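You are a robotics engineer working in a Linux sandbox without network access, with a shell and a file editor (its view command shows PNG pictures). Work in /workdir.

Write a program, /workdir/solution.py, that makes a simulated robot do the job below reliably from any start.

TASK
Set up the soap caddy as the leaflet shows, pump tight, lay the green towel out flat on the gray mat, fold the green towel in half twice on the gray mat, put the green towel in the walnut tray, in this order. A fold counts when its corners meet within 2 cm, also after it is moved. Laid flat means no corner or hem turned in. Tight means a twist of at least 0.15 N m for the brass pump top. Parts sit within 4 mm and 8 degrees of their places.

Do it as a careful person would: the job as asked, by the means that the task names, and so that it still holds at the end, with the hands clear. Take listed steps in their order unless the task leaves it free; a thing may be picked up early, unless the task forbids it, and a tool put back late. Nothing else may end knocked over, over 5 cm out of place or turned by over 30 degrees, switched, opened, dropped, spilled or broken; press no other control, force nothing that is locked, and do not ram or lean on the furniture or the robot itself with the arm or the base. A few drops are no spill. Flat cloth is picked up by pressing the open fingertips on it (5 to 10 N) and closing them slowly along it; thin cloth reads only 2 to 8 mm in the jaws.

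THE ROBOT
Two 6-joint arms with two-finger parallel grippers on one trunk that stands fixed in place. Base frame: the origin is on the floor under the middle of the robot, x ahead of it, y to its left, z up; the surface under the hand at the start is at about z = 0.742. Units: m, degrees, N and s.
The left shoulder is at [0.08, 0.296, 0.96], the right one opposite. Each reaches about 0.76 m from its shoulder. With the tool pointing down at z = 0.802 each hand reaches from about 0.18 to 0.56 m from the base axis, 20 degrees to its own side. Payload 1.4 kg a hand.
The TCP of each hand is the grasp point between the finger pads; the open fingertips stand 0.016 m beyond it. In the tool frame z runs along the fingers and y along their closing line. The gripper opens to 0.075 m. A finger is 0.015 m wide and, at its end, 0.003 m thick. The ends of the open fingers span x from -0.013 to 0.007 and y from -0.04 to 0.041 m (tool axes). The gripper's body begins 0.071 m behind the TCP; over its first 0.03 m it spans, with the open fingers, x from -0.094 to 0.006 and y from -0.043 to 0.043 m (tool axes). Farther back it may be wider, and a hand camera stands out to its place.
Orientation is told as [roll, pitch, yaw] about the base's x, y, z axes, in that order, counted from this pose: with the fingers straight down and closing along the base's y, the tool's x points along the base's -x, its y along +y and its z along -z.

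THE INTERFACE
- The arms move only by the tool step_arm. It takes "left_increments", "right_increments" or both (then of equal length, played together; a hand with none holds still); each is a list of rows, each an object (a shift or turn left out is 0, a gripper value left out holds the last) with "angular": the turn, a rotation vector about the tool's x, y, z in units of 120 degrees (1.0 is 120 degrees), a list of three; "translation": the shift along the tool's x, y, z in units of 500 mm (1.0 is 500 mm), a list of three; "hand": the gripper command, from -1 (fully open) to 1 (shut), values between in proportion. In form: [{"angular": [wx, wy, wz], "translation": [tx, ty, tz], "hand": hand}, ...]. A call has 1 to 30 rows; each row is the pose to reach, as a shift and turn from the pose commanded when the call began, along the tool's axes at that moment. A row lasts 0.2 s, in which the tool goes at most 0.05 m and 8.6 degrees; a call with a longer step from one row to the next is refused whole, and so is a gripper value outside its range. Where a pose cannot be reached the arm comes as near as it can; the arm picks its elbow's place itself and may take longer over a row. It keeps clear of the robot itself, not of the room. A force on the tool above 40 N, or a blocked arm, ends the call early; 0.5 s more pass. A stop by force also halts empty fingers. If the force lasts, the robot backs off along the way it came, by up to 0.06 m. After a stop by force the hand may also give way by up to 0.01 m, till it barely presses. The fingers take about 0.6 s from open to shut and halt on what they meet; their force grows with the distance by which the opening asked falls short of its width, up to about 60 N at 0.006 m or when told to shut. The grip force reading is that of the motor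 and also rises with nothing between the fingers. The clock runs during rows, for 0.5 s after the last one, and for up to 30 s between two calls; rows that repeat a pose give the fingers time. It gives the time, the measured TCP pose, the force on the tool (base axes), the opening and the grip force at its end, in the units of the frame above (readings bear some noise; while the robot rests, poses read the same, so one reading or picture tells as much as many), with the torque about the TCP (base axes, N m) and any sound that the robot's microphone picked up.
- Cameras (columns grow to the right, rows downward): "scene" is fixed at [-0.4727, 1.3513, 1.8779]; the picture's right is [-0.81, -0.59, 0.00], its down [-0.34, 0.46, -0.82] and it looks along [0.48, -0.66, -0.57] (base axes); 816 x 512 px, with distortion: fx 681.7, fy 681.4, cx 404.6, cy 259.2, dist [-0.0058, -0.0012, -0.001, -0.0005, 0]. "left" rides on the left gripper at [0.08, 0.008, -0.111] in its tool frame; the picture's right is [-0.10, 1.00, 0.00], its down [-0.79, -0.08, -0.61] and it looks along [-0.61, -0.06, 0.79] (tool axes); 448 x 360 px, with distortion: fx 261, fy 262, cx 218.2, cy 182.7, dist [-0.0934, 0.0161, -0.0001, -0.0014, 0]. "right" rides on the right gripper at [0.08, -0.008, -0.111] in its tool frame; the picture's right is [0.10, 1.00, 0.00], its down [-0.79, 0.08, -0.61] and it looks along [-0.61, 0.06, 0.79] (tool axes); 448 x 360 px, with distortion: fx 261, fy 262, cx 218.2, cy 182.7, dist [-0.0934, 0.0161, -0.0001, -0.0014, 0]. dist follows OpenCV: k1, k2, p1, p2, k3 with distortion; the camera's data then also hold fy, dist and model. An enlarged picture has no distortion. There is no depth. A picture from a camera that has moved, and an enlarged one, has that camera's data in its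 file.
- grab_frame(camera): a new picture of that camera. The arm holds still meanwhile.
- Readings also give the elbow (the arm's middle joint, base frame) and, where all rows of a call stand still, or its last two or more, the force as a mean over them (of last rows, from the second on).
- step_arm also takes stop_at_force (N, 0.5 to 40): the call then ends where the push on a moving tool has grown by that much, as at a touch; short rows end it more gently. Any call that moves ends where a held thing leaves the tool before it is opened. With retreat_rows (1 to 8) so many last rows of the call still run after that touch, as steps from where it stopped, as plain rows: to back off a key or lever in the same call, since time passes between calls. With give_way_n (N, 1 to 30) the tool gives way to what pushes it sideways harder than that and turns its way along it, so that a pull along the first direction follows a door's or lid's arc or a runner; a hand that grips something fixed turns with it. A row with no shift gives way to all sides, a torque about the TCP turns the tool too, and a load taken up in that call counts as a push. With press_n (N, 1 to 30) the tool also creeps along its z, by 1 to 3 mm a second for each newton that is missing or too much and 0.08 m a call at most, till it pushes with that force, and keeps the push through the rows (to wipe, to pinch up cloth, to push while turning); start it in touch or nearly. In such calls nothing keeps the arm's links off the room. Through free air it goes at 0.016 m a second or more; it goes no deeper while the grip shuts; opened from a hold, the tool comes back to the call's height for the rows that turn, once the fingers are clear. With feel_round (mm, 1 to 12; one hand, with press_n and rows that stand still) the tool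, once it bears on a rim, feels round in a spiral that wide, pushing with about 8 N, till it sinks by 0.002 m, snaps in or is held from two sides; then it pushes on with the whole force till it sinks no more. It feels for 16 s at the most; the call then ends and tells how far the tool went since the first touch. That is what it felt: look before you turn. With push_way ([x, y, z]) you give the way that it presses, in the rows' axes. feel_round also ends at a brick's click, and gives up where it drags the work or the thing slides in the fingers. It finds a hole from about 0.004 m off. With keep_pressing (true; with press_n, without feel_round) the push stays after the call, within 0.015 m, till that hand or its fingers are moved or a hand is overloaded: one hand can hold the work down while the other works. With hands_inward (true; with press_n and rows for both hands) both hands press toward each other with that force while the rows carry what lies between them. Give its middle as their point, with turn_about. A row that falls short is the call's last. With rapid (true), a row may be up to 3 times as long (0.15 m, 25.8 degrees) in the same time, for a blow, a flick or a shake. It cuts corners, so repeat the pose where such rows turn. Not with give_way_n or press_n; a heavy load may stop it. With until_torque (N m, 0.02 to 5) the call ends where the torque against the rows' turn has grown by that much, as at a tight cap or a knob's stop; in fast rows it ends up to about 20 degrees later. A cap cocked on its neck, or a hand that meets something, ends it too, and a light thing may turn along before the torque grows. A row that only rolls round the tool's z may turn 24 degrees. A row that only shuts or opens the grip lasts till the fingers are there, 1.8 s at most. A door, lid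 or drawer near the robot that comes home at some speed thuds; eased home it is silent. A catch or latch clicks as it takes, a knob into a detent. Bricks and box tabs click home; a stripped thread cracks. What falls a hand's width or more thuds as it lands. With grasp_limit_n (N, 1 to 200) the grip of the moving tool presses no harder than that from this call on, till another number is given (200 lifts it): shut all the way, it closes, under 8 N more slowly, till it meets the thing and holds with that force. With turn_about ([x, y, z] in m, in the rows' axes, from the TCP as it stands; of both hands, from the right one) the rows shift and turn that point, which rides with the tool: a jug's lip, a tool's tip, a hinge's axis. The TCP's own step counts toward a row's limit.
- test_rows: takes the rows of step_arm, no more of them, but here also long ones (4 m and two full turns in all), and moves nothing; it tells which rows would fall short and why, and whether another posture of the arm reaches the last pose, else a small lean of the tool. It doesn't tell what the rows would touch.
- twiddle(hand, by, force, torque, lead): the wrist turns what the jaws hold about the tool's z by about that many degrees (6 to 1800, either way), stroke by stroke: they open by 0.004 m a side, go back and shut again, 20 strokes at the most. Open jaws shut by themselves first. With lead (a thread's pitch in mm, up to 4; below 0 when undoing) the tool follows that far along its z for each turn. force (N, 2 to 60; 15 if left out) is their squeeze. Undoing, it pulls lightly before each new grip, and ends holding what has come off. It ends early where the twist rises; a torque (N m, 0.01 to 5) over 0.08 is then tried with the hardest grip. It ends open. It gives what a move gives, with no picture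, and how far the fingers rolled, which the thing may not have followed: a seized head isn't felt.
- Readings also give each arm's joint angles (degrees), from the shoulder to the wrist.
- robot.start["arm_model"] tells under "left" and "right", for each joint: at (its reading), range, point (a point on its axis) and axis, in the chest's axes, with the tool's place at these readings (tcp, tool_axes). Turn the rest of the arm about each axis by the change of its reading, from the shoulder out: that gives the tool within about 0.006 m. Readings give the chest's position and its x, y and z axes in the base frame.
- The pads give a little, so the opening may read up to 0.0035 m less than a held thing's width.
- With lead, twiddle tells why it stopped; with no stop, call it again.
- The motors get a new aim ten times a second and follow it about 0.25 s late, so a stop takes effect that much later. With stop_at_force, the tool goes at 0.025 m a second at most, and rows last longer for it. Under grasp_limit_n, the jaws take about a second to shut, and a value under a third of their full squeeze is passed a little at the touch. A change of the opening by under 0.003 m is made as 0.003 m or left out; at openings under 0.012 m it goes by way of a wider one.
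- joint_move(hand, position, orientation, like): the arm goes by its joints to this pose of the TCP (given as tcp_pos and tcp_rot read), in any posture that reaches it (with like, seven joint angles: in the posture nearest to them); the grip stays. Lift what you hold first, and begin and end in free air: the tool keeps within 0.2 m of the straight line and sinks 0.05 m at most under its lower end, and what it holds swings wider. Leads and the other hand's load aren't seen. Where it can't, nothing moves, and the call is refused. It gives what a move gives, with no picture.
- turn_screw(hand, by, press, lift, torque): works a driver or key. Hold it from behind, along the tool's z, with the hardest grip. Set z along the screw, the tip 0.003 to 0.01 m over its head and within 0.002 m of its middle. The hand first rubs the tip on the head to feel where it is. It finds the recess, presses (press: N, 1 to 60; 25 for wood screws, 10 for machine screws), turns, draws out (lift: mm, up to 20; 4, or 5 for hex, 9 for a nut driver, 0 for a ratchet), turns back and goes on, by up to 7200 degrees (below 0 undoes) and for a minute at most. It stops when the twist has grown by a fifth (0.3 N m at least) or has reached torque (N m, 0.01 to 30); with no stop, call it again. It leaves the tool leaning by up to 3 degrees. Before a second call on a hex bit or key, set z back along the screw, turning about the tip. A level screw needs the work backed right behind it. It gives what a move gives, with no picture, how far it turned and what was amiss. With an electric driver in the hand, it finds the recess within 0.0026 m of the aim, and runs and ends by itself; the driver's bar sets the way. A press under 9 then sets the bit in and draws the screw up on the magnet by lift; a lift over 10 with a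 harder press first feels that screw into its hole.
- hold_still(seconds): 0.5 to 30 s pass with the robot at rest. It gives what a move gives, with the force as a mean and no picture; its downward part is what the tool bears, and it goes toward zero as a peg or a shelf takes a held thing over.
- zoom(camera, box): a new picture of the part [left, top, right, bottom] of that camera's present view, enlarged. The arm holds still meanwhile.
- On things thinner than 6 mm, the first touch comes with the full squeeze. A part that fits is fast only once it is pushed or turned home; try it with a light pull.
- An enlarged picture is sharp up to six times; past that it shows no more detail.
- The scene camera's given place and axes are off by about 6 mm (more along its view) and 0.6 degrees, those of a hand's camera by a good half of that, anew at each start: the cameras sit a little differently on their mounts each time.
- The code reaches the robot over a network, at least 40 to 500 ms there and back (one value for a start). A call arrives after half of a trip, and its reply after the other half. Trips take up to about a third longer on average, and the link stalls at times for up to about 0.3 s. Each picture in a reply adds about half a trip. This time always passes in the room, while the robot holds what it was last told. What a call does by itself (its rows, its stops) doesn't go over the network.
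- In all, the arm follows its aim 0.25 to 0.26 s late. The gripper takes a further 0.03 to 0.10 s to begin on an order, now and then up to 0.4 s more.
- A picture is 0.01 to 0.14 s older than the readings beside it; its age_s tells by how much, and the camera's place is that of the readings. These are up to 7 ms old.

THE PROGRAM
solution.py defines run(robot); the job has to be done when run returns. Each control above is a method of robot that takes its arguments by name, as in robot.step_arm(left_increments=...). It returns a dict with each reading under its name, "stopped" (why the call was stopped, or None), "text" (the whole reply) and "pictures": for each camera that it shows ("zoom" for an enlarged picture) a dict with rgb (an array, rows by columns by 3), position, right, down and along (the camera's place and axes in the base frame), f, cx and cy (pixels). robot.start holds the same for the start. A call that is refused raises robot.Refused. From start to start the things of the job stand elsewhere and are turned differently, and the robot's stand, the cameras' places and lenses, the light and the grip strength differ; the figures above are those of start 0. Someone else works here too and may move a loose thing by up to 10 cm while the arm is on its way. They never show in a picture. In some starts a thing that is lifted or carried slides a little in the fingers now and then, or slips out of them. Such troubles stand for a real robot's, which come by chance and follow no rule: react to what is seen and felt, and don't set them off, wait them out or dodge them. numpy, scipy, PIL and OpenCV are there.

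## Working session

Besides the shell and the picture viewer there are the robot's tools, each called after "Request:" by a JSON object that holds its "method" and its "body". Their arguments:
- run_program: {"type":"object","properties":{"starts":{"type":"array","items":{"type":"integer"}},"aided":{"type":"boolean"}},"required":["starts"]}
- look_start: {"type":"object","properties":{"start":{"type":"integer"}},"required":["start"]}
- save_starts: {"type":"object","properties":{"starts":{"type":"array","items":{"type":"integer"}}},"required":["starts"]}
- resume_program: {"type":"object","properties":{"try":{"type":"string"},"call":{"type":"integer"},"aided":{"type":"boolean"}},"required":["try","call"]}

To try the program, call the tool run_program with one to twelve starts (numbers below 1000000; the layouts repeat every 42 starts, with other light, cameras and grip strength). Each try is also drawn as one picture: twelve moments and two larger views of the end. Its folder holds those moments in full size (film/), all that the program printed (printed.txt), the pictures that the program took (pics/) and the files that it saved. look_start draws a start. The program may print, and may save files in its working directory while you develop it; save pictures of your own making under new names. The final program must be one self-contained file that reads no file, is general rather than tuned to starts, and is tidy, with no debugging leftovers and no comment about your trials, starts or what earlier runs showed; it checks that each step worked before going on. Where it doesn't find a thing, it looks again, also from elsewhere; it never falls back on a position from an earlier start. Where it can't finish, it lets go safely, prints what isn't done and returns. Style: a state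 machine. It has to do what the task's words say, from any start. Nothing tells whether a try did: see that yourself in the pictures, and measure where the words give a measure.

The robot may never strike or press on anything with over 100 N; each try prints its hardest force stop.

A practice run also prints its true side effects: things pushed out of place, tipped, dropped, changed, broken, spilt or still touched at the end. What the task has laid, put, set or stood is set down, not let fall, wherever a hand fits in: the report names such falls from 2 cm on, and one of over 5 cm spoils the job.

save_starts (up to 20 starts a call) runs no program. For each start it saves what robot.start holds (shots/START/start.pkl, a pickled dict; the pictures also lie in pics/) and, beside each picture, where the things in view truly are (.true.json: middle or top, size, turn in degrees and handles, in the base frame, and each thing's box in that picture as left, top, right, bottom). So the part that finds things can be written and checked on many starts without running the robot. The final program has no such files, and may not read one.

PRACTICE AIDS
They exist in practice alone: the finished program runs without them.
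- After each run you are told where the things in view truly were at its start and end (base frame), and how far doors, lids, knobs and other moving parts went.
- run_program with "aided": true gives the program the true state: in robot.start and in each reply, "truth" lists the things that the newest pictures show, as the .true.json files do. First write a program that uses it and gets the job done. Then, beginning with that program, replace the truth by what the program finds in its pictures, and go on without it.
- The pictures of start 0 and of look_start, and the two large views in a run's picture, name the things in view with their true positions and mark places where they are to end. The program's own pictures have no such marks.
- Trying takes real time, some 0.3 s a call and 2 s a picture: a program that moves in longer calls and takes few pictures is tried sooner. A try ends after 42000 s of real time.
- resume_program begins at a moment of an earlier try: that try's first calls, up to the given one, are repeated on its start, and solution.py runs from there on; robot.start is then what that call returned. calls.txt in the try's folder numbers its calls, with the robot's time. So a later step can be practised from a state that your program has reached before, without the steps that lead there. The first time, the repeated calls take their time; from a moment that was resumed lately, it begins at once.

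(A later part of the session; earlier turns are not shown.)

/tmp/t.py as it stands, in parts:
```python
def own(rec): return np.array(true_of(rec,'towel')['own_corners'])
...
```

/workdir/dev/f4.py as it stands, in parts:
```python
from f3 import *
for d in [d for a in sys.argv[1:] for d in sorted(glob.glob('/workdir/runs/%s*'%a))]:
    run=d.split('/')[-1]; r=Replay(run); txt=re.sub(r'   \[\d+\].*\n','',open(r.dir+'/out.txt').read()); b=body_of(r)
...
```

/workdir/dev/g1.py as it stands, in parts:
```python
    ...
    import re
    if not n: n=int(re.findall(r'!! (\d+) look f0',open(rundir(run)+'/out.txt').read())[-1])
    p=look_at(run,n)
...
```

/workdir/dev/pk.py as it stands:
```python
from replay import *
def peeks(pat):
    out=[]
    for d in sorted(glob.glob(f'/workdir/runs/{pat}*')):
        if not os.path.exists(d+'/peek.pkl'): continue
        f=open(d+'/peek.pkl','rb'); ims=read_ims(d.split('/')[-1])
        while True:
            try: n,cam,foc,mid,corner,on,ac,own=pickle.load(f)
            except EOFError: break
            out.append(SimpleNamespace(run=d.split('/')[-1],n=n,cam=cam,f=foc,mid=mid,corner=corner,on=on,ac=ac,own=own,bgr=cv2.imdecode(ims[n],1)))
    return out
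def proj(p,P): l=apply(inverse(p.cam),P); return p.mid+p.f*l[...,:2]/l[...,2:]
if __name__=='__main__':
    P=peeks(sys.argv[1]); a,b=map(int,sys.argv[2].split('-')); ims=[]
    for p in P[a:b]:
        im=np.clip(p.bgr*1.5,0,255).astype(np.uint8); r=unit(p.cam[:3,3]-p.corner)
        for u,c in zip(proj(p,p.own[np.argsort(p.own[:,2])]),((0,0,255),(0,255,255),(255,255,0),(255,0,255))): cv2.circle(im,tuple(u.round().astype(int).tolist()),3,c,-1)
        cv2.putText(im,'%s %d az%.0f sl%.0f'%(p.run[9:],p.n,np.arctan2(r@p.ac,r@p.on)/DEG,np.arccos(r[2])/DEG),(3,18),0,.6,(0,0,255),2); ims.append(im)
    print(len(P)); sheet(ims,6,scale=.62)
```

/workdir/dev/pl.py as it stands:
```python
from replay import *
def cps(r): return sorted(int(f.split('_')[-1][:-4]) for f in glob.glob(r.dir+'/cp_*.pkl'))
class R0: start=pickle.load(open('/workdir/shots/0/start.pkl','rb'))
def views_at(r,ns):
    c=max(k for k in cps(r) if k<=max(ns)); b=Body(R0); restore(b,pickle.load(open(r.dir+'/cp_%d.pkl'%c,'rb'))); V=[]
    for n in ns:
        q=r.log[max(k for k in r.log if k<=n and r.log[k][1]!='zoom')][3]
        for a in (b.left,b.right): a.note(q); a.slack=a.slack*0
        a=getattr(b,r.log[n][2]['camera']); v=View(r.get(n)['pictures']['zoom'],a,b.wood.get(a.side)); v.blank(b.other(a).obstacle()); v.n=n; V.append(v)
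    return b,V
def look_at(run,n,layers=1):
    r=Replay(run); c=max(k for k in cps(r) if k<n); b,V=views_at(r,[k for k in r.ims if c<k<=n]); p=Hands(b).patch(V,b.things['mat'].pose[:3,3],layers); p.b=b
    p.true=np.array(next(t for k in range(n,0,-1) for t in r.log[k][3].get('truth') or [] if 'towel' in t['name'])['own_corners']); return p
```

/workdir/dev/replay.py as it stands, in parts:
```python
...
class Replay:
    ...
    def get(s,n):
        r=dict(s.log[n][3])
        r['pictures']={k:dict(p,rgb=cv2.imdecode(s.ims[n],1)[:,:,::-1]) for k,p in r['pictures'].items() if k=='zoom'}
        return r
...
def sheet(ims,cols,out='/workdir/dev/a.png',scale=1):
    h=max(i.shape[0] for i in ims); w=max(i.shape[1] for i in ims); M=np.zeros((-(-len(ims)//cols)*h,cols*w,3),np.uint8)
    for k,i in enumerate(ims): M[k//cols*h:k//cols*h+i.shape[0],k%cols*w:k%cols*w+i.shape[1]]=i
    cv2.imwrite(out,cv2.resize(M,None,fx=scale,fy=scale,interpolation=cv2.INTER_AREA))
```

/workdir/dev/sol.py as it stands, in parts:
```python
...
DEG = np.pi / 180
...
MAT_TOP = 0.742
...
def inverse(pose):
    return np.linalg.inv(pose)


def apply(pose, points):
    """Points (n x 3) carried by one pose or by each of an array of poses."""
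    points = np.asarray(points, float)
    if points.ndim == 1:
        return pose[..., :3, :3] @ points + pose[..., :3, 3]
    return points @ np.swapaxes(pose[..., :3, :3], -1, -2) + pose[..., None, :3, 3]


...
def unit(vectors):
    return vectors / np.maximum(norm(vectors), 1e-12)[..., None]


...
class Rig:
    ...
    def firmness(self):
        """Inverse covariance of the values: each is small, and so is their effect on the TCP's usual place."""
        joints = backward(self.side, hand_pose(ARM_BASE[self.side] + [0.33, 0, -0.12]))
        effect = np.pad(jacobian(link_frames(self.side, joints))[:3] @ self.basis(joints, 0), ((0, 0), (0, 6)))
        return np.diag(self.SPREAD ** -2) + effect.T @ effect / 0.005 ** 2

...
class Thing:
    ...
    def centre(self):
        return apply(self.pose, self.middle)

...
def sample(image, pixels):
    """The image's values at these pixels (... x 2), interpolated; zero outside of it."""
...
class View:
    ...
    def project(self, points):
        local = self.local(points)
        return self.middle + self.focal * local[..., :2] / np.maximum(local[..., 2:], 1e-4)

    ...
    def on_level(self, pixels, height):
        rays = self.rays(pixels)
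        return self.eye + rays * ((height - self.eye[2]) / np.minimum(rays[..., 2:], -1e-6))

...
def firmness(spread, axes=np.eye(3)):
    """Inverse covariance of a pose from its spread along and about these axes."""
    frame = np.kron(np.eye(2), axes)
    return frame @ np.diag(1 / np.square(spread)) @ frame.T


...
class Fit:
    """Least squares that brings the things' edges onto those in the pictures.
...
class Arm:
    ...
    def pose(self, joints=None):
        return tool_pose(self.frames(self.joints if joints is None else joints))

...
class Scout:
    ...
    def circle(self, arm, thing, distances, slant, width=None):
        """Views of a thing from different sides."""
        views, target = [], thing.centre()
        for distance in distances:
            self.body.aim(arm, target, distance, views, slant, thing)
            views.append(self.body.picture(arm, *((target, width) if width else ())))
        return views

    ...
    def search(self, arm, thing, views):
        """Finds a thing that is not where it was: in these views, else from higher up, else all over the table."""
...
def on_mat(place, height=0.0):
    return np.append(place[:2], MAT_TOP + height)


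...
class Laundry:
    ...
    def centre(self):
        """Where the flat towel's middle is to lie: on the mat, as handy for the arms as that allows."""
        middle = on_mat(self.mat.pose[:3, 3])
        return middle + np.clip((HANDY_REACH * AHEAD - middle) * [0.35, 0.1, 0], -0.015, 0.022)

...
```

View /workdir/dev/a.png

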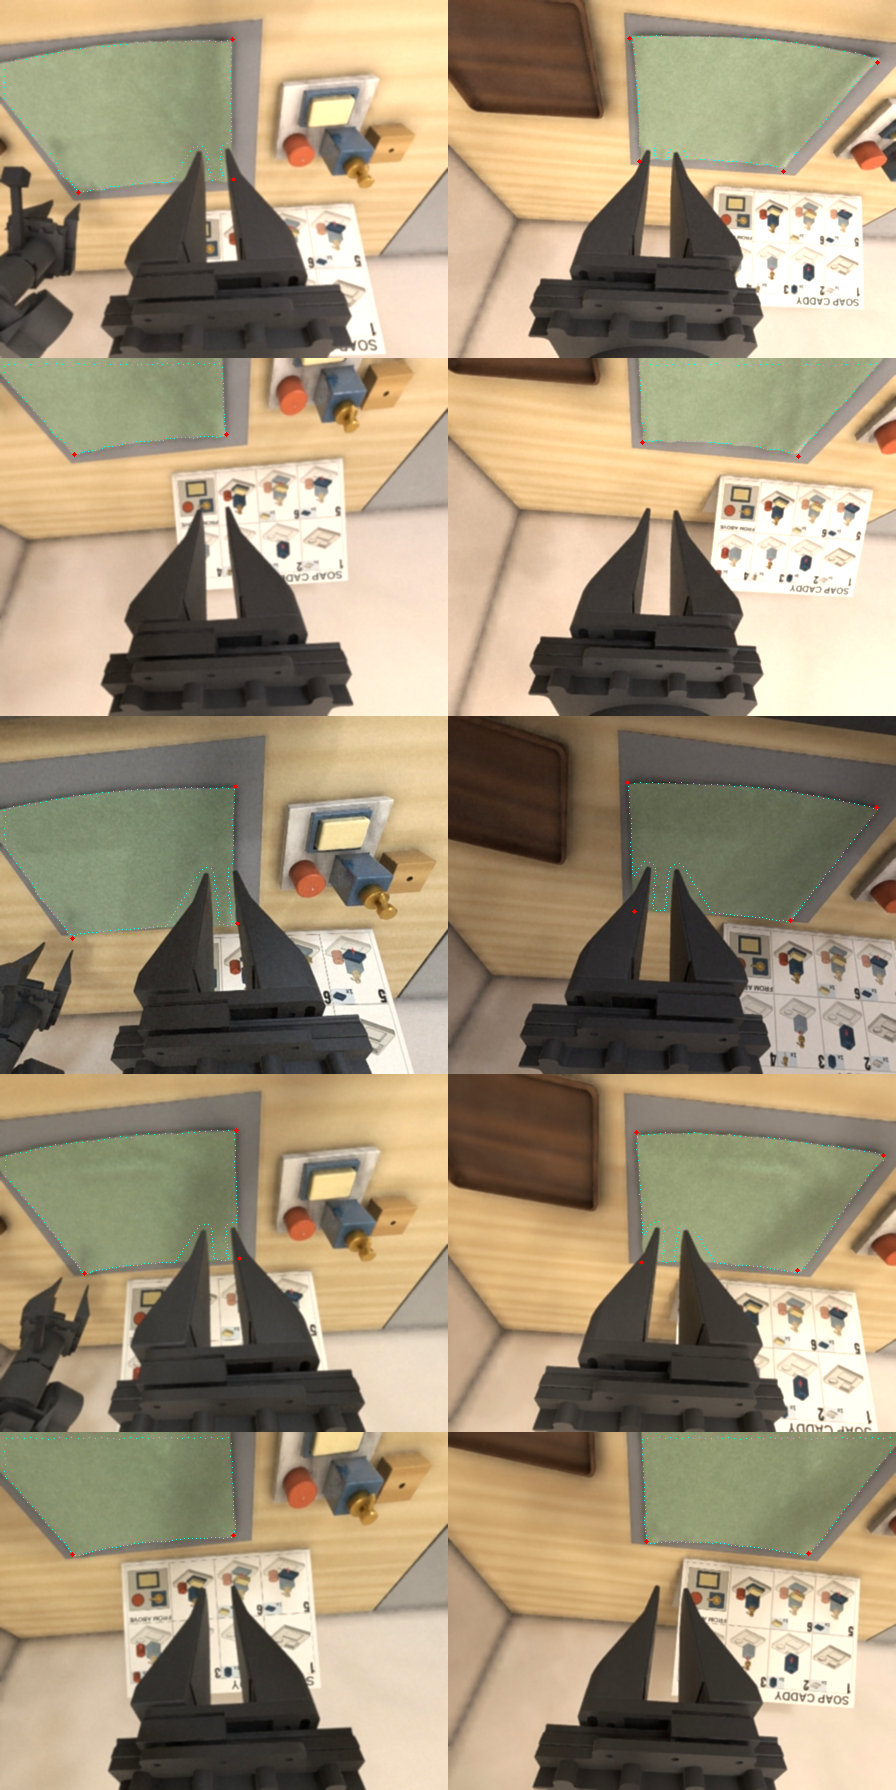

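```bash
cd /workdir/dev; sed -n 140,474p src/30_vision.py
```

```text
        """
        places, outwards, numbers, hulls = [np.zeros((0, 3))], [np.zeros((0, 2))], [np.zeros(0, int)], []
        for number, piece in enumerate(thing.pieces):
            world = apply(pose, piece)
            world = world[self.local(world)[:, 2] > 0.01]
            if len(world) < len(piece):
                continue
            pixels = self.project(world)
            ring = cv2.convexHull(pixels.astype(np.float32), returnPoints=False)[:, 0]
            following = np.roll(ring, -1)
            sides = pixels[following] - pixels[ring]
            normals = unit(sides[:, ::-1] * [1, -1])
            run = np.concatenate([[0], np.cumsum(norm(sides))])
            count = int(np.clip(run[-1] / spacing, 6, 90))
            stations = (np.arange(count) + 0.5) * run[-1] / count
            side = np.searchsorted(run, stations) - 1
            part = (stations - run[side]) / np.diff(run)[side]
            near, far = self.local(world[ring[side]])[:, 2], self.local(world[following[side]])[:, 2]
            part = (part * near / (part * near + (1 - part) * far))[:, None]
            places.append(world[ring[side]] * (1 - part) + world[following[side]] * part)
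            outwards.append(normals[side])
            numbers.append(np.full(count, number))
            hulls.append((number, normals, (normals * pixels[ring]).sum(-1)))
        places, outwards, numbers = np.vstack(places), np.vstack(outwards), np.concatenate(numbers)
        keep = np.ones(len(places), bool)
        for number, normals, levels in hulls if len(hulls) > 1 else ():
            keep &= (numbers == number) | ((self.project(places) @ normals.T - levels).max(-1) > 1.5)
        places, outwards, numbers = places[keep], outwards[keep], numbers[keep]
        rim = apply(pose, thing.rims[:, :3])
        if len(rim) and unit(self.eye - rim[0]) @ pose[:3, 2] > 0.25:
            out = thing.rims[:, 3:] @ pose[:3, :3].T * 1e-4
            normals = unit((self.project(rim + np.cross(out, pose[:3, 2])) - self.project(rim))[:, ::-1] * [1, -1])
            normals *= np.sign(((self.project(rim + out) - self.project(rim)) * normals).sum(-1))[:, None]
            places, outwards = np.vstack([places, rim]), np.vstack([outwards, normals])
            numbers = np.concatenate([numbers, np.full(len(rim), -1)])
        return places, outwards, numbers

    def edge_marks(self, thing, reach, solids):
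        """Finds the picture's edges within reach (pixels) of the thing's expected ones.

        Gives the thing's own points, the pixels found, their directions, and how many were sought.
        """
        places, outwards, numbers = self.outline(thing, thing.pose)
        seen = self.shows(places, solids)
        places, outwards, is_rim = places[seen], outwards[seen], numbers[seen] < 0
        pixels = self.project(places)
        steps = np.arange(-reach - 1, reach + 1.01, 0.25)
        track = pixels[:, None] + outwards[:, None] * steps[:, None]
        sideways = outwards[:, None, ::-1] * [1, -1]
        profile = sum(sample(self.rgb, track + sideways * k) for k in (-1.5, 0, 1.5)) / 3
        change = ((profile[:, 8:] - profile[:, :-8]) / (profile.mean(1, keepdims=True) + 15)) @ OPPONENT.T
        strength = np.where(is_rim[:, None], change[..., 2], norm(change))
        peaks = (strength >= np.roll(strength, 1, 1)) & (strength >= np.roll(strength, -1, 1))
        peaks[:, [0, -1]] = False
        weighed = strength * peaks * np.exp(-0.5 * (steps[4:-4] / reach) ** 2)
        found = pixels + outwards * steps[4:-4][weighed.argmax(1)][:, None]
        good = (weighed.max(1) > 0.045) & (sample(self.free, found) > 0.99)
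        return apply(inverse(thing.pose), places[good]), found[good], outwards[good], len(places)

    def match(self, thing, pose, offsets, solids):
        """Sum of the evidence along the outline for each offset of the pose, and the points counted."""
        places, outwards, numbers = self.outline(thing, pose, 6)
        seen = self.in_sight(places, solids)
        outwards, numbers = outwards[seen], numbers[seen]
        pixels = self.project(places[seen] + offsets[:, None])
        free = sample(self.free, pixels) > 0.9
        doubled = np.stack([outwards[:, 0] ** 2 - outwards[:, 1] ** 2, 2 * outwards.prod(-1)], -1)
        edge = (sample(self.edge_field(), pixels) * doubled).sum(-1)
        like = self.likeness(thing.colour)
        step = sample(like, pixels - 2.5 * outwards) - sample(like, pixels + 2.5 * outwards)
        plain = (numbers < 0) | (numbers == 5)
        return (np.where(plain, edge, (edge + step) / 2) * free).sum(-1), free.sum(-1)


def stated_camera(picture):
    pose = shift(picture['position'])
    pose[:3, :3] = Rotation.from_matrix(np.stack([picture[k] for k in ('right', 'down', 'along')], -1)).as_matrix()
    return pose


def others(things, *but):
    """The solids of all things that are known, but for the given ones."""
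    return [solid for thing in things if thing not in but for solid in thing.solids()]


def evidence(views, thing, pose, solids, offsets=np.zeros((1, 3))):
    """How well the pictures bear out the thing at each offset of the pose: about 0 to 1."""
    sums, counts = zip(*(view.match(thing, pose, offsets, solids) for view in views))
    return sum(sums) / (sum(counts) + 15)


def best_pose(views, thing, poses, solids, span, step, plane=np.eye(3)[:2]):
    """The best of these poses, each tried at offsets up to span in a plane, and its evidence."""
    ticks = np.arange(-round(span / step), round(span / step) + 1) * step
    offsets = np.stack(grid(ticks, ticks), -1) @ plane
    scores = np.array([evidence(views, thing, pose, solids, offsets) for pose in poses])
    which, where = np.unravel_index(scores.argmax(), scores.shape)
    return shift(offsets[where]) @ poses[which], scores.max()


def ranked(tries):
    return sorted(tries, key=lambda pair: -pair[1])


class Chart:
    """A grid on a level plane, onto which pictures are laid."""

    def __init__(self, low, high, height, cell):
        self.low, self.height, self.cell = np.array(low, float), height, cell
        x, y = np.meshgrid(np.arange(low[0], high[0], cell), np.arange(low[1], high[1], cell))
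        self.points = np.stack([x, y, np.full(x.shape, height)], -1)

    def place(self, cells):
        cells = np.asarray(cells, float)
        return np.concatenate([self.low + cells * self.cell, np.full(cells.shape[:-1] + (1,), self.height)], -1)

    def cells(self, places):
        return (places[..., :2] - self.low) / self.cell

    def votes(self, views, colour, solids=()):
        """For each cell, how many pictures show the colour there, and how many show the cell at all."""
        total, count = np.zeros((2,) + self.points.shape[:2], np.float32)
        for view in views:
            seen = view.shows(self.points, solids)
            total += sample(view.likeness(colour), view.project(self.points)) * seen
            count += seen
        return total, count

    def patches(self, views, colour, width, number, solids=()):
        """The likeliest middles of a patch of this colour and width."""
        total, count = self.votes(views, colour, solids)
        share = total / (count + 0.5)
        score = blur(share, 0.3 * width / self.cell) - 0.7 * blur(share, 0.8 * width / self.cell)
        found = []
        for _ in range(number):
            _, top, _, cell = cv2.minMaxLoc(score)
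            if top > 0.03:
                found.append(self.place(cell))
            cv2.circle(score, cell, int(0.8 * width / self.cell), -1.0, -1)
        return found


# ---------------------------------------------------------------- fitting

def firmness(spread, axes=np.eye(3)):
    """Inverse covariance of a pose from its spread along and about these axes."""
    frame = np.kron(np.eye(2), axes)
    return frame @ np.diag(1 / np.square(spread)) @ frame.T


UNSURE = firmness([0.1, 0.1, 0.0001, 0.001, 0.001, 0.5])
ON_TABLE = firmness([0.02, 0.02, 0.0001, 0.001, 0.001, 0.3])
STEADY = firmness([0.002, 0.002, 0.0001, 0.001, 0.001, 0.03])
ROLLING = firmness([0.01, 0.01, 0.0005, 0.05, 0.05, 0.1])
ANY_WAY = firmness([0.01, 0.01, 0.01, 0.2, 0.2, 0.1])
FINGER_APEX = np.array([0.0055, 0.0018, 0.0155])


def usual_freedom(thing):
    """How firmly a thing at rest keeps its pose in a fit."""
    if thing.name == 'candle' and abs(thing.pose[2, 2]) > 0.9:
        return firmness([0.02, 0.02, 0.0001, 0.001, 0.001, 0.001])
    return ROLLING if thing.name == 'pump' else ON_TABLE


def fingertip_marks(views):
    """Where one hand's open fingertips show in whole views, as (tool point, pixel) pairs."""
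    first = views[0]
    steady = np.percentile([view.rgb.mean(-1) for view in views], 75, axis=0).astype(np.float32)
    marks = []
    for way in (-1, 1):
        tip = (FINGER_APEX + [0, first.opening / 2, 0]) * [1, way, 1]
        window = first.project(apply(first.tool, tip)) + np.stack(np.meshgrid(*[np.arange(-16, 16, 0.125)] * 2), -1)
        patch = sample(steady, window)
        dark = patch < (np.median(patch[:40]) + np.percentile(patch[-40:], 12)) / 2
        _, labels, stats, _ = cv2.connectedComponentsWithStats(dark.astype(np.uint8))
        if len(stats) > 1:
            finger = labels == 1 + stats[1:, cv2.CC_STAT_AREA].argmax()
            row = finger.any(1).argmax()
            if row > 8:
                marks.append((tip, window[row, int(np.nonzero(finger[row:row + 16])[1].mean())]))
    return marks


class Fit:
    """Least squares that brings the things' edges onto those in the pictures.

    It varies the poses of the loose things (a dict of their firmness), each picture's own small
    joint errors unless the cameras count as known, and the calibration of the given rigs.
    """

    def __init__(self, views, loose, fixed, scenery, rigs=(), known_cameras=False):
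        self.views, self.loose, self.scenery = views, loose, scenery
        self.things = list(loose) + list(fixed)
        self.rigs, self.slack_views = list(rigs), [] if known_cameras else views
        self.first_pose = {thing: thing.pose for thing in loose}
        self.columns, self.size = {}, 0
        for owner in [*self.rigs, *self.slack_views, *loose]:
            count = len(Rig.SPREAD) if owner in self.rigs else 6
            self.columns[owner] = np.arange(self.size, self.size + count)
            self.size += count
        self.tips = []
        for rig in self.rigs:
            whole = [view for view in views if view.rig is rig and view.focal < 300]
            self.tips += [(whole[0], *mark) for mark in fingertip_marks(whole)]

    def run(self, reaches=(5, 3, 2)):
        for reach in reaches:
            marks = [(view, thing, *view.edge_marks(thing, reach, others(self.scenery, thing))[:3])
                     for view in self.views for thing in self.things]
            self.solve([mark for mark in marks if len(mark[2]) > 5], max(0.6, reach / 4))

    def solve(self, marks, tolerance, rounds=3):
        for _ in range(rounds):
            self.matrix, self.slope = np.zeros((self.size, self.size)), np.zeros(self.size)
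            self.add_priors()
            for view, thing, points, pixels, outwards in marks:
                self.add_marks(view, thing, apply(thing.pose, points), pixels, outwards, tolerance)
            for view, tip, pixel in self.tips:
                self.add_marks(view, None, apply(view.tool, [tip, tip]), np.array([pixel, pixel]), np.eye(2), 20)
            self.take_step(-np.linalg.solve(self.matrix, self.slope))

    def add(self, columns, matrix, slope):
        self.matrix[np.ix_(columns, columns)] += matrix
        self.slope[columns] += slope

    def add_priors(self):
        for rig in self.rigs:
            self.add(self.columns[rig], rig.firmness(), rig.firmness() @ rig.values)
        for view in self.slack_views:
            self.add(self.columns[view], np.diag(View.SLACK ** -2), view.slack / View.SLACK ** 2)
        for thing, firm in self.loose.items():
            self.add(self.columns[thing], firm, firm @ np.concatenate(between(self.first_pose[thing], thing.pose)))

    def add_marks(self, view, thing, places, pixels, outwards, tolerance):
        """Adds edge marks of a thing or, without one, marks of the hand's own fingers."""
        local = view.local(places)
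        miss = ((view.project(places) - pixels) * outwards).sum(-1)
        pull = np.hstack([outwards, -(outwards * local[:, :2]).sum(-1, keepdims=True) / local[:, 2:]])
        pull *= view.focal / local[:, 2:]
        world_pull = pull @ view.camera[:3, :3].T
        by_joint = -np.einsum('njk,nk->nj', np.cross(view.axes, places[:, None] - view.pivots), world_pull)
        by_joint *= thing is not None
        blocks = {view: by_joint, view.rig: np.hstack([by_joint @ view.basis, -pull, -np.cross(local, pull)])}
        if thing in self.loose:
            blocks[thing] = np.hstack([world_pull, np.cross(places - thing.pose[:3, 3], world_pull)])
        owners = [owner for owner in blocks if owner in self.columns]
        if owners:
            slopes = np.hstack([blocks[owner] for owner in owners])
            weight = (1 if thing else 6) / (1 + (miss / tolerance) ** 2)
            self.add(np.concatenate([self.columns[owner] for owner in owners]),
                     slopes.T * weight @ slopes, slopes.T * weight @ miss)

    def take_step(self, step):
        for rig in self.rigs:
            rig.values = rig.values + step[self.columns[rig]]
        for view in self.slack_views:
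            view.slack = view.slack + step[self.columns[view]]
            view.update()
        for thing in self.loose:
            thing.pose = nudged(thing.pose, *step[self.columns[thing]].reshape(2, 3))


def scan(views, thing, middles, yaws, solids):
    """The best pose of a large thing that stands within 0.08 of any of the middles, and its evidence."""
    rough = [view.coarse() for view in views]
    poses = raised(turn('z', yaws), TABLE)
    tries = [best_pose(rough, thing, shift(middle * [1, 1, 0]) @ poses, solids, 0.08, 0.01) for middle in middles]
    finer = turn('z', np.arange(-2, 3) * 2 * DEG)
    tries = [best_pose(views, thing, pose @ finer, solids, 0.009, 0.003) for pose, _ in ranked(tries)[:3]]
    return ranked(tries + [(None, 0.0)])[0]


def calibrate(rig, views, anchors, loose):
    """First calibration of an arm, from the things that show in its still unsure pictures.

    The anchors are sought in each picture by itself; those among them that are loose may move too.
    """
    marks = []
    for view, thing in itertools.product(views, anchors):
        yaws = bearing(thing.pose[:3, 0]) + np.arange(-12, 13, 6) * DEG
        pose, score = scan([view], thing, [thing.centre()], yaws, ROBOT_BODY)
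        if score > 0.35:
            places, outwards, _ = view.outline(thing, pose, 20)
            seen = view.shows(places)
            marks.append((view, thing, apply(inverse(pose), places[seen]), view.project(places[seen]), outwards[seen]))
    if len(marks) < 4:
        raise Setback(f'the {rig.side} camera found too little to calibrate on')
    fit = Fit(views, {thing: UNSURE for thing in loose}, [t for t in anchors if t not in loose], anchors, [rig])
    for tolerance in (20, 5, 2):
        fit.solve(marks, tolerance)
    for view in views:
        view.free = view.beside_gripper()
    fit.run((6, 4, 2))


def attitudes(thing, tumbled):
    """The ways in which a thing may rest, each with the turns about the upright that tell it apart."""
    flat, quarter = np.eye(4), np.pi / 2
    if thing.name == 'pump':
        return [(turn('y', 101 * DEG) @ turn('z', roll * DEG), np.arange(0, 360, 12)) for roll in (79, 281)]
    half_turn = np.arange(0, 180, 9)
    usual = {'bottle': half_turn[:10], 'stand': half_turn[:10], 'candle': [0],
             'caddy': np.arange(0, 360, 6)}.get(thing.name, half_turn)
    fallen = {'bottle': [turn('y', quarter)], 'candle': [turn('y', quarter)],
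              'soap': [turn('y', quarter)], 'dish': [turn('y', quarter), turn('y', np.pi)]}
    return [(flat, usual)] + [(attitude, half_turn) for attitude in fallen.get(thing.name, []) if tumbled]


def seek(views, thing, scenery, area, floor=TABLE, tumbled=False):
    """Looks for a thing that rests on a floor between two corners; gives its pose and the evidence."""
    solids = others(scenery, thing)
    size = np.ptp(thing.points, axis=0)
    heights = {'pump': [0.015], 'bottle': [0.07] + [0.04] * tumbled}.get(thing.name, [0.9 * size[2]])
    width = 0.03 if thing.name == 'pump' else size[:2].mean()
    spots = [spot for height in heights
             for spot in Chart(*area, floor + height, 0.004).patches(views, thing.colour, width, 3, solids)]
    best, model = (None, 0.0), copy.copy(thing)
    for spot in spots:
        near = sorted((v for v in views if v.shows(spot[None], solids)[0]), key=lambda v: norm(v.eye - spot) / v.focal)
        for attitude, yaws in attitudes(thing, tumbled) if near else ():
            rest = thing.resting(attitude, floor)
            if thing.name == 'pump':
                rest = shift(-apply(rest, UP * 0.015) * [1, 1, 0]) @ rest
            poses = shift(spot * [1, 1, 0]) @ turn('z', np.array(yaws) * DEG) @ rest
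            model.pose, score = best_pose(near[:4], thing, poses, solids, max(0.015, width / 6), 0.003)
            if score > max(0.15, 0.7 * best[1]):
                fit = Fit(near, {model: ON_TABLE}, (), [t for t in scenery if t is not thing], known_cameras=True)
                fit.run((8, 4, 2) if width > 0.1 else (4, 2))
                best = ranked([best, (model.pose, evidence(near, thing, model.pose, solids)[0])])[0]
        if best[1] > 0.6:
            break
    return best
```

```bash
cd /workdir/dev; cat src/50_scout.py; grep -n "mat\b\|MAT\|tray\|GREEN" src/20_things.py
```

```text
# ---------------------------------------------------------------- finding things

RINGS = ((0.2, 0.98, 0), (0.3, 1.04, 12), (0.35, 1.09, 30))
SWINGS = {'left': ((-40, 15, 70), (55, 20, -20), (-25, 5, 35)), 'right': ((-40, 5), (5, -25, -55), (-50, -15))}
PARTS = ('bottle', 'candle', 'stand', 'dish', 'soap', 'pump')
ROOM_TO_THE_RIGHT = 0.59
TABLE_AREA = ((0.12, -0.75), (0.9, 0.85))
TIPPINGS = [0 * UP, *heading(np.arange(8) * np.pi / 4) * 11 * DEG, *heading(np.arange(12) * np.pi / 6) * 22 * DEG]
TILES = np.stack(grid(np.arange(0.3, 0.8, 0.15), np.arange(-0.6, 0.7, 0.15), [TABLE]), -1)


def glimpse(views, thing):
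    """Finds a large thing roughly, in single pictures of an arm that is not calibrated yet."""
    tries = []
    for view in views:
        middles = TILES[norm(TILES - view.on_level([224, 70], TABLE)) < 0.2]
        tries.append(scan([view], thing, middles, np.arange(0, 360, 10) * DEG, ROBOT_BODY))
    thing.pose, score = ranked(tries)[0]
    if score < 0.35:
        raise Setback(f'the {thing.name} was not found')


class Scout:
    """Finds the things with the hands' cameras, and calibrates the arms on them."""

    def __init__(self, body):
        self.body, self.things = body, body.things
        self.scenery = list(body.things.values())

    def sweep(self, arm):
        """Views of all of the table on the arm's side."""
        views = []
        for ring, swings in zip(RINGS, SWINGS[arm.side]):
            for swing in swings:
                self.body.travel(arm, self.body.posture(arm, swing, *ring))
                views.append(self.body.picture(arm))
        return views

    def circle(self, arm, thing, distances, slant, width=None):
        """Views of a thing from different sides."""
        views, target = [], thing.centre()
        for distance in distances:
            self.body.aim(arm, target, distance, views, slant, thing)
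            views.append(self.body.picture(arm, *((target, width) if width else ())))
        return views

    def find(self, views, thing, tumbled=False):
        """Sets the pose of a thing from these views, or clears it; gives the evidence."""
        solids = self.body.solids(thing) + ROBOT_BODY
        stand, caddy, bottle = (self.things[name] for name in ('stand', 'caddy', 'bottle'))
        if np.ptp(thing.points) > 0.15:
            tries = [scan(views, thing, TILES, np.arange(-28, 29, 7) * DEG, solids)]
        else:
            tries = [seek(views, thing, self.scenery, TABLE_AREA, TABLE, tumbled)]
        if tumbled and thing.name in PARTS and caddy.pose is not None:
            area = caddy.pose[:2, 3] + [[-0.09], [0.09]]
            tries.append(seek(views, thing, self.scenery, area, TABLE + CADDY_HEIGHT, tumbled))
        holders = (stand, STAND_HEIGHT), (bottle, THREAD_START), (bottle, THREAD_END)
        for holder, height in holders if thing.name == 'pump' else ():
            if holder.pose is not None:
                poses = holder.pose @ shift(height * UP) @ turn('z', np.arange(0, 360, 10) * DEG)
                tries.append(best_pose(views, thing, poses, solids, 0.03, 0.003))
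        pose, score = ranked(tries)[0]
        thing.pose = pose if score > 0.15 else None
        return score

    def survey_left(self):
        """Calibrates the left arm on the caddy and finds what stands around it."""
        arm, caddy = self.body.left, self.things['caddy']
        self.body.park(self.body.right)
        views = self.sweep(arm)
        glimpse(views[:6], caddy)
        views += self.circle(arm, caddy, [0.3, 0.22] * 4, 25 * DEG)
        calibrate(arm.rig, views, [caddy], [caddy])
        for name in ('leaflet', 'mat'):
            self.find(views[:9], self.things[name])
        for name in PARTS:
            self.find(views, self.things[name])
        loose = {thing: usual_freedom(thing) for thing in self.scenery if thing.pose is not None}
        Fit(views, loose, (), self.scenery, [arm.rig]).run((6, 3, 2))
        del self.body.unseen['table']
        if self.things['leaflet'].pose is not None:
            del self.body.unseen['ahead']

    def survey_right(self):
        """Calibrates the right arm on the mat and the tray."""
        body, mat, tray = self.body, self.things['mat'], self.things['tray']
        body.unseen['table'] = OVER_THE_TABLE
        body.park(body.left)
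        views = self.sweep(body.right)
        glimpse(views[:4], tray)
        views += self.circle(body.right, tray, [0.32, 0.25] * 3, 25 * DEG)
        calibrate(body.right.rig, views, [mat, tray], [tray])
        body.unseen['right'] = Solid(shift([0.5, mat.pose[1, 3] - ROOM_TO_THE_RIGHT - 0.5, 1]), (2, 1, 2))
        del body.unseen['table']

    def find_spout(self, views, span=180):
        pump = self.things['pump']
        spout = Thing('spout', pump.colour, pump.pieces[3:5], [])
        poses = pump.pose @ turn('z', np.arange(-span, span + 1, 4) * DEG)
        lowest = apply(poses, spout.points)[..., 2].min(1)
        poses = poses[lowest >= min(TABLE - 0.003, lowest.max())]
        pose, score = best_pose(views, spout, poses, self.body.solids(pump) + pump.solids()[:2], 0, 1)
        if score > 0.2:
            pump.pose = pose

    def find_wick(self, arm, views):
        """Turns the candle's pose over if the end that shows best belies it: only the top has the wick."""
        candle, views = self.things['candle'], list(views)
        for _ in range(4):
            facing = [unit(view.eye - candle.centre()) @ candle.pose[:3, 2] for view in views]
            best = np.abs(facing).argmax()
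            if abs(facing[best]) > 0.5:
                break
            self.body.aim(arm, candle.centre(), 0.21, views[2:], 55 * DEG, candle)
            views.append(self.body.picture(arm, candle.centre(), 0.14))
        end = apply(candle.pose, ball(0.003) * np.linspace(0, 1, 8)[:, None, None] + 2 * candle.middle * (facing[best] > 0))
        redness = sample(views[best].hue[..., 0], views[best].project(end))
        print(' wick', facing[best], np.median(redness) - redness.min())  # DEV
        if (np.median(redness) - redness.min() > 0.14) != (facing[best] > 0):
            candle.pose = candle.pose @ shift(2 * candle.middle) @ turn('x', np.pi)

    def refit(self, views, thing, pose, freedom, reaches):
        """Fits a thing in these views, starting from a pose; gives its new pose and the evidence."""
        before, thing.pose = thing.pose, pose
        caddy = self.things['caddy']
        anchors = [caddy] if thing.base else []
        Fit(views, {thing: freedom}, anchors, self.scenery, known_cameras=len(views) == 1).run(reaches)
        if thing.name == 'pump' and thing is not self.body.left.held:
            self.find_spout(views)
        pose, thing.pose = thing.pose, before
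        return pose, evidence(views, thing, pose, self.body.solids(thing))[0]

    def confirm(self, views, thing):
        """Fits a thing anew, from two views on also tipped; tells whether it is still about where it was."""
        solids = self.body.solids(thing)
        shifted = best_pose(views, thing, [thing.pose], solids, 0.006, 0.001)[0]
        pose, score = self.refit(views, thing, shifted, usual_freedom(thing), (6, 3, 2))
        print('confirm', thing.name, round(score, 2), end=' ')  # DEV
        if len(views) > 1:
            poses = [nudged(thing.pose, rise * UP, tip) for tip in TIPPINGS for rise in (0, 0.005, 0.01)]
            start = pose if score > 0.6 else best_pose(views, thing, poses, solids, 0.012, 0.002)[0]
            tipped, better = self.refit(views, thing, start, ANY_WAY, (10, 6, 3, 2))
            print(round(better, 2), np.concatenate(between(pose, tipped))[2:5] * 1e3, end=' ')  # DEV
            is_propped = gap(apply(tipped, thing.points), 0.0, solids) < 0.006
            if better > score + 0.07 and (is_propped or norm(between(pose, tipped)[1]) < 3 * DEG or thing.name == 'pump'):
                pose, score = tipped, better
        print(np.concatenate(between(thing.pose, pose))[[0, 1, 2, 5]] * 1e3)  # DEV
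        if score >= 0.3:
            thing.pose = pose
        return score >= 0.3

    def is_gone(self, views, thing):
        """Whether these views show the thing's place, and show it empty."""
        solids = self.body.solids(thing) + ROBOT_BODY
        shown = [view for view in views if norm(view.eye - thing.centre()) < 0.45
                 and view.share_of(thing, solids) > 0.6]
        return bool(shown) and best_pose(shown, thing, [thing.pose], solids, 0.004, 0.001)[1] < 0.25

    def search(self, arm, thing, views):
        """Finds a thing that is not where it was: in these views, else from higher up, else all over the table."""
        self.body.unseen['table'] = OVER_THE_TABLE
        last = np.append((arm.pose() if thing.pose is None else thing.pose)[:2, 3], TABLE + 0.03)
        thing.pose, views = None, list(views)
        self.follow_bases()
        for distance in (0.3, 0.36):
            self.body.aim(arm, last, distance, views[-1:])
            views.append(self.body.picture(arm))
        if self.find(views, thing, tumbled=True) < 0.4:
            views += self.sweep(arm)
            if self.find(views, thing, tumbled=True) < 0.2:
                raise Setback(f'the {thing.name} was not found')
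        self.follow_bases()
        del self.body.unseen['table']

    def follow_bases(self):
        for thing in self.scenery:
            if thing.base:
                thing.pose = None if thing.base.pose is None else thing.base.pose @ thing.pose_on_base

    def refresh_caddy(self, views):
        """Fits the caddy anew, which the work on it may have shifted, and takes its parts along."""
        caddy = self.things['caddy']
        before = caddy.pose  # DEV
        Fit(views, {caddy: STEADY}, (), self.scenery).run((8, 4, 2))
        print('caddy', round(evidence(views, caddy, caddy.pose, self.body.solids(caddy))[0], 2), np.concatenate(between(before, caddy.pose))[[0, 1, 5]] * 1e3, end=' ')  # DEV
        self.follow_bases()

    def doubtful_parts(self, arm):
        """The names of the seated parts that a look at the whole caddy does not bear out."""
        views = self.circle(arm, self.things['caddy'], (0.27, 0.27), 25 * DEG, 0.24)
        self.refresh_caddy(views)
        scores = {name: best_pose(views, part, [part.pose], self.body.solids(part), 0.002, 0.001)[1]
                  for name, part in self.things.items() if part.base}
        print('check', {name: round(score, 2) for name, score in scores.items()})  # DEV
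        return [name for name, score in scores.items() if score < 0.3]

    def inspect(self, arm, thing):
        """Looks closely at a part from two sides, and checks that what stands around it is still there."""
        views = []
        self.follow_bases()
        for _ in range(4):
            if thing.pose is None:
                self.search(arm, thing, views)
            views, closer = [], []
            for _ in range(2):
                self.body.aim(arm, thing.centre(), 0.21, views, 20 * DEG, thing)
                views.append(self.body.picture(arm))
                closer.append(self.body.picture(arm, thing.centre(), 0.14))
            around = [self.things[name] for name in ('caddy',) + PARTS if name != thing.name]
            gone = [other for other in around if not other.base and (other.pose is None or self.is_gone(views, other))]
            for lost in gone:
                print('lost', lost.name)  # DEV
                self.search(arm, lost, views)
            if thing.base:
                self.refresh_caddy(views + closer)
            if self.confirm(closer, thing):
                return self.find_wick(arm, closer) if thing.name == 'candle' else None
            print('lost', thing.name)  # DEV
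            thing.base = None
            self.search(arm, thing, views)
        raise Setback(f'the {thing.name} could not be made out')


160:GREEN = [(-0.6, -0.27, -1.6), (-0.175, 0.15, 0.3)]
162:MAT_SIZE = (0.31, 0.41)
181:        Thing('mat', GRAY, [block(MAT_SIZE + (0.002,), 0.0001)], []),
202:        Thing('tray', WALNUT, [block(TRAY_SIZE, 0.004)], walls(TRAY_SIZE, 0.006)),
```

```bash
cd /workdir/dev; export OMP_NUM_THREADS=1; cat > g2.py <<'E'
from pl import *
import re
for d in sorted(glob.glob('/workdir/runs/%s*'%sys.argv[1])):
    run=d.split('/')[-1]; r=Replay(run); txt=open(d+'/out.txt').read()
    n0=int(re.search(r'== look at the towel call (\d+)',txt)[1]); ns=[k for k in sorted(r.ims) if k>n0][:2]
    b,V=views_at(r,ns); mat=b.things['mat']; g=next(t for k in r.log for t in r.log[k][3].get('truth') or [] if t['name'].endswith('mat'))
    true=np.array(g.get('centre',g.get('top'))); s=run[9:].ljust(3)+str((mat.centre()-true)*1e3)
    for v in sorted(V,key=lambda v:v.rig.side):
        m=copy.copy(mat); C=apply(mat.pose,np.array([[a*.155,c*.205,.002] for a in (-1,1) for c in (-1,1)]))
        Fit([v],{m:firmness([.05,.05,.05,.2,.2,.2])},(),[t for t in b.things.values() if t is not mat],known_cameras=True).run((10,6,3,2))
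        C2=v.on_level(v.project(apply(m.pose@inverse(mat.pose),C)),MAT_TOP); s+=' '+v.rig.side[0]+str(((C2-C)[:,:2]*1e3).round().astype(int).tolist()).replace(' ','')
    L=re.findall(r'look f0 a(\S+) .* (\S+)\n',txt); print(s,[round(float(a)-float(t),2) for a,t in L if float(t)>.9][:4])
E
python g2.py 057
```

```text
11 [-0.2 -0.4 -1. ] l[[0,-2],[0,-1],[0,-1],[-2,-1]] r[[-2,3],[-6,-6],[-9,6],[-18,-7]] [-0.04, -0.05, -0.03, -0.04]
2  [-1.3 -3.  -1. ] l[[0,-1],[0,0],[0,0],[0,0]] r[[-1,3],[-2,3],[0,4],[-2,5]] [0.02, 0.01]
21 [ 4.1 -0.1 -1. ] l[[0,0],[0,0],[-1,0],[-1,0]] r[[0,0],[1,-1],[-1,-1],[2,-1]] [0.0, 0.0]
45 [-1.2 -0.7 -1. ] l[[-1,-4],[-1,-2],[0,-3],[-2,-2]] r[[1,2],[-1,3],[1,4],[1,7]] [0.0, 0.0, -0.02, 0.0]
48 [ 1.9 -0.  -1. ] l[[1,-1],[0,0],[0,1],[0,0]] r[[0,3],[-1,4],[2,4],[2,8]] [0.01, 0.01]
50 [-0.1  0.5 -1. ] l[[0,-1],[-1,0],[-1,1],[-1,0]] r[[0,3],[2,5],[1,2],[4,4]] [0.01, 0.0, 0.02]
51 [ 3.8  1.1 -1. ] l[[-1,0],[0,1],[0,0],[0,1]] r[[-2,1],[-4,1],[-2,2],[-3,3]] [0.01]
52 [ 1.2 -0.3 -1. ] l[[-1,0],[0,0],[-1,-1],[-1,-1]] r[[1,1],[-1,3],[2,3],[2,6]] [0.0, -0.01]
54 [ 2.9 -0.2 -1. ] l[[-1,-2],[0,-1],[-1,-2],[0,-1]] r[[1,1],[3,3],[0,0],[5,2]] [0.0]
61 [-2.2 -0.6 -1.1] l[[2,0],[0,1],[2,2],[-1,2]] r[[1,2],[2,5],[2,1],[5,5]] [0.01, 0.01, 0.02]
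64 [ 3.7  1.  -1. ] l[[-1,0],[-1,0],[-1,1],[-1,0]] r[[0,3],[-2,2],[1,4],[0,6]] [0.01, 0.01]
79 [-2.9 -1.6 -1. ] l[[-4,-2],[-2,-1],[-4,-2],[-2,-2]] r[[-1,1],[0,2],[-1,1],[1,2]] [0.0]
```

```bash
cd /workdir/runs; for r in 057*; do grep -h "look f[12]\|!! [0-9]* tray" $r/out.txt | sed "s/.*!! /${r#057_start} /; s/look //; s/ over -\?[0-9]*//; s/  */ /g" | cut -c1-130; done
```

```text
2 581 f1 a1.04 [367. 136.] mis 8 c0 [[2, -8], [-1, -4]]
2 607 f2 a1.12 [196. 146.] mis 10 c0 out [-12. -9. 17. 5.] far [-8. -6. 6. 7.] spread 32
2 625 tray a1.04 [189. 147.] mis 10 at [ 0. -14.] out [-14. -8. 16. 6.] far [-9. -9. 7. 10.] spread 33
21 519 f1 a1.03 [363. 136.] mis 5 c0 [[1, 1], [3, 2]]
21 545 f2 a1.03 [186. 144.] mis 9 c45 out [ -0. -0. 13. -12.] far [ 0. 1. 3. -4.] spread 26
21 564 tray a0.97 [186. 135.] mis 11 at [0. 8.] out [ -2. -2. 14. -11.] far [ 1. 1. -0. -1.] spread 25
45 476 f1 a1.02 [368. 137.] mis 9 c0 [[1, -9], [0, -5]]
45 502 f2 a1.02 [183. 144.] mis 12 c0 out [-8. -3. 12. 0.] far [-1. -1. 0. 2.] spread 20
45 601 f1 a1.02 [369. 138.] mis 8 c0 [[1, -9], [-2, -4]]
45 627 f2 a1.01 [186. 140.] mis 14 c0 out [-8. -5. 14. -2.] far [ 2. 1. -0. -2.] spread 22
45 759 f1 a1.03 [374. 138.] mis 12 c0 [[3, -5], [-3, -1]]
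45 880 f1 a1.02 [362. 135.] mis 4 c0 [[3, -9], [-1, -4]]
48 540 f1 a1.03 [368. 137.] mis 8 c0 [[-2, 8], [12, 18]]
48 566 f2 a1.00 [186. 136.] mis 8 c0 out [-9. -1. 6. 4.] far [ 5. 3. 0. -8.] spread 18
48 585 tray a0.92 [175. 132.] mis 10 at [-5. -1.] out [-4. -1. 5. 0.] far [ 5. 2. -0. -8.] spread 13
50 539 f1 a1.04 [373. 138.] mis 11 c0 [[0, 4], [3, 10]]
50 569 f2 a1.07 [187. 144.] mis 8 c0 out [-5. -1. 9. -4.] far [-6. -5. 6. 5.] spread 18
50 588 tray a0.94 [185. 138.] mis 16 at [ 1. 11.] out [-4. -2. 9. -3.] far [-8. -6. 6. 8.] spread 19
50 611 f2 a1.00 [185. 142.] mis 9 c0 out [-4. -2. 9. -3.] far [-8. -6. 6. 8.] spread 19
50 629 tray a0.94 [178. 145.] mis 12 at [ 4. -6.] out [-7. -4. 8. 2.] far [-7. -6. 6. 8.] spread 20
50 652 f2 a0.99 [180. 141.] mis 10 c0 out [-7. -4. 8. 2.] far [-7. -6. 6. 8.] spread 20
50 670 tray a0.94 [175. 157.] mis 18 at [ 14. -27.] out [-6. -3. 9. 1.] far [-7. -6. 6. 7.] spread 20
50 693 f2 a0.89 [173. 137.] mis 16 c20 out [-6. -3. 9. 1.] far [-7. -6. 6. 7.] spread 20
50 804 f1 a1.06 [370. 141.] mis 8 c0 [[0, 4], [0, 7]]
50 830 f2 a1.03 [189. 141.] mis 9 c3 out [-6. -1. 9. -3.] far [ 2. 1. -3. 0.] spread 16
50 849 tray a0.95 [183. 138.] mis 9 at [ 1. -10.] out [-2. -1. 8. -5.] far [ 2. 1. -5. 2.] spread 14
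51 534 f1 a1.04 [365. 137.] mis 6 c0 [[2, -8], [-1, -2]]
51 564 f2 a1.05 [190. 142.] mis 9 c0 out [-6. -5. 13. -1.] far [ 0. 0. -1. 0.] spread 19
51 582 tray a0.98 [186. 142.] mis 10 at [ -4. -11.] out [-1. -0. 9. -8.] far [-2. -2. -0. 4.] spread 17
52 498 f1 a1.03 [367. 137.] mis 6 c0 [[3, -8], [-1, -5]]
52 524 f2 a1.08 [194. 144.] mis 12 c0 out [-10. -5. 13. 1.] far [-6. -7. 6. 7.] spread 26
52 542 tray a1.02 [189. 144.] mis 9 at [ -2. -12.] out [ 15. -3. -16. 4.] far [ 8. -6. -16. 14.] spread 39
54 694 f1 a1.03 [365. 137.] mis 6 c0 [[-4, 5], [9, 13]]
54 720 f2 a1.00 [184. 138.] mis 8 c0 out [-7. -1. 9. -0.] far [ 6. 2. -0. -9.] spread 17
54 739 tray a0.94 [180. 136.] mis 7 at [2. 1.] out [-5. -2. 7. 0.] far [ 5. 1. -1. -5.] spread 13
61 494 f1 a1.04 [368. 137.] mis 7 c0 [[3, -8], [-3, -4]]
61 520 f2 a1.03 [190. 144.] mis 13 c0 out [-8. -4. 12. -0.] far [-2. -2. 2. 3.] spread 20
61 862 f1 a1.07 [367. 140.] mis 7 c0 [[4, -4], [2, -4]]
61 888 f2 a1.03 [188. 145.] mis 10 c0 out [-9. -6. 14. 0.] far [-3. -0. 2. 1.] spread 23
61 906 tray a1.01 [192. 134.] mis 7 at [ 4. -4.] out [-15. 16. -8. 7.] far [ 0. 3. -3. -0.] spread 31
64 696 f1 a1.05 [367. 141.] mis 8 c0 [[-2, 7], [6, 13]]
64 722 f2 a1.09 [189. 145.] mis 8 c0 out [-10. -3. 12. 0.] far [-2. -4. 4. 2.] spread 23
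64 741 tray a0.96 [184. 140.] mis 8 at [-1. 12.] out [-9. -4. 12. 1.] far [-3. -4. 4. 3.] spread 22
79 608 f1 a1.01 [362. 135.] mis 6 c0 [[1, 4], [-3, 9]]
79 638 f2 a1.05 [187. 142.] mis 10 c0 out [-10. -6. 16. 1.] far [-0. -0. -1. 2.] spread 26
79 657 tray a0.94 [183. 138.] mis 10 at [ 9. 12.] out [-8. -7. 13. 1.] far [-1. -0. -2. 3.] spread 21
```

```bash
cd /workdir/dev; export OMP_NUM_THREADS=1; cat > g3.py <<'E'
from pk import *
P=peeks('057'); ims=[]
for p in P:
    r=unit(p.cam[:3,3]-p.corner)
    if np.arccos(r[2])>28*DEG: continue
    a,b=np.meshgrid(np.arange(-.045,.03,.00025),np.arange(.025,-.04,-.00025))
    o=on_mat(p.corner,.018); pts=o+a[...,None]*p.on+b[...,None]*p.ac
    im=np.clip(sample(p.bgr.astype(np.float32),proj(p,pts))*1.4,0,255).astype(np.uint8).copy()
    for c,col in zip(p.own[np.argsort(p.own[:,2])],((0,0,255),(0,255,255),(255,255,0),(255,0,255))):
        cv2.circle(im,(int(((c-o)@p.on+.045)/.00025),int((.025-(c-o)@p.ac)/.00025)),3,col,-1)
    cv2.putText(im,'%s az%.0f sl%.0f z%s'%(p.run[9:],np.arctan2(r@p.ac,r@p.on)/DEG,np.arccos(r[2])/DEG,((np.sort(p.own[:,2])-MAT_TOP)*1e3).round().astype(int)),(3,14),0,.45,(0,0,255),1); ims.append(im)
sheet(ims,5)
E
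python g3.py
```

```text
(no output)
```

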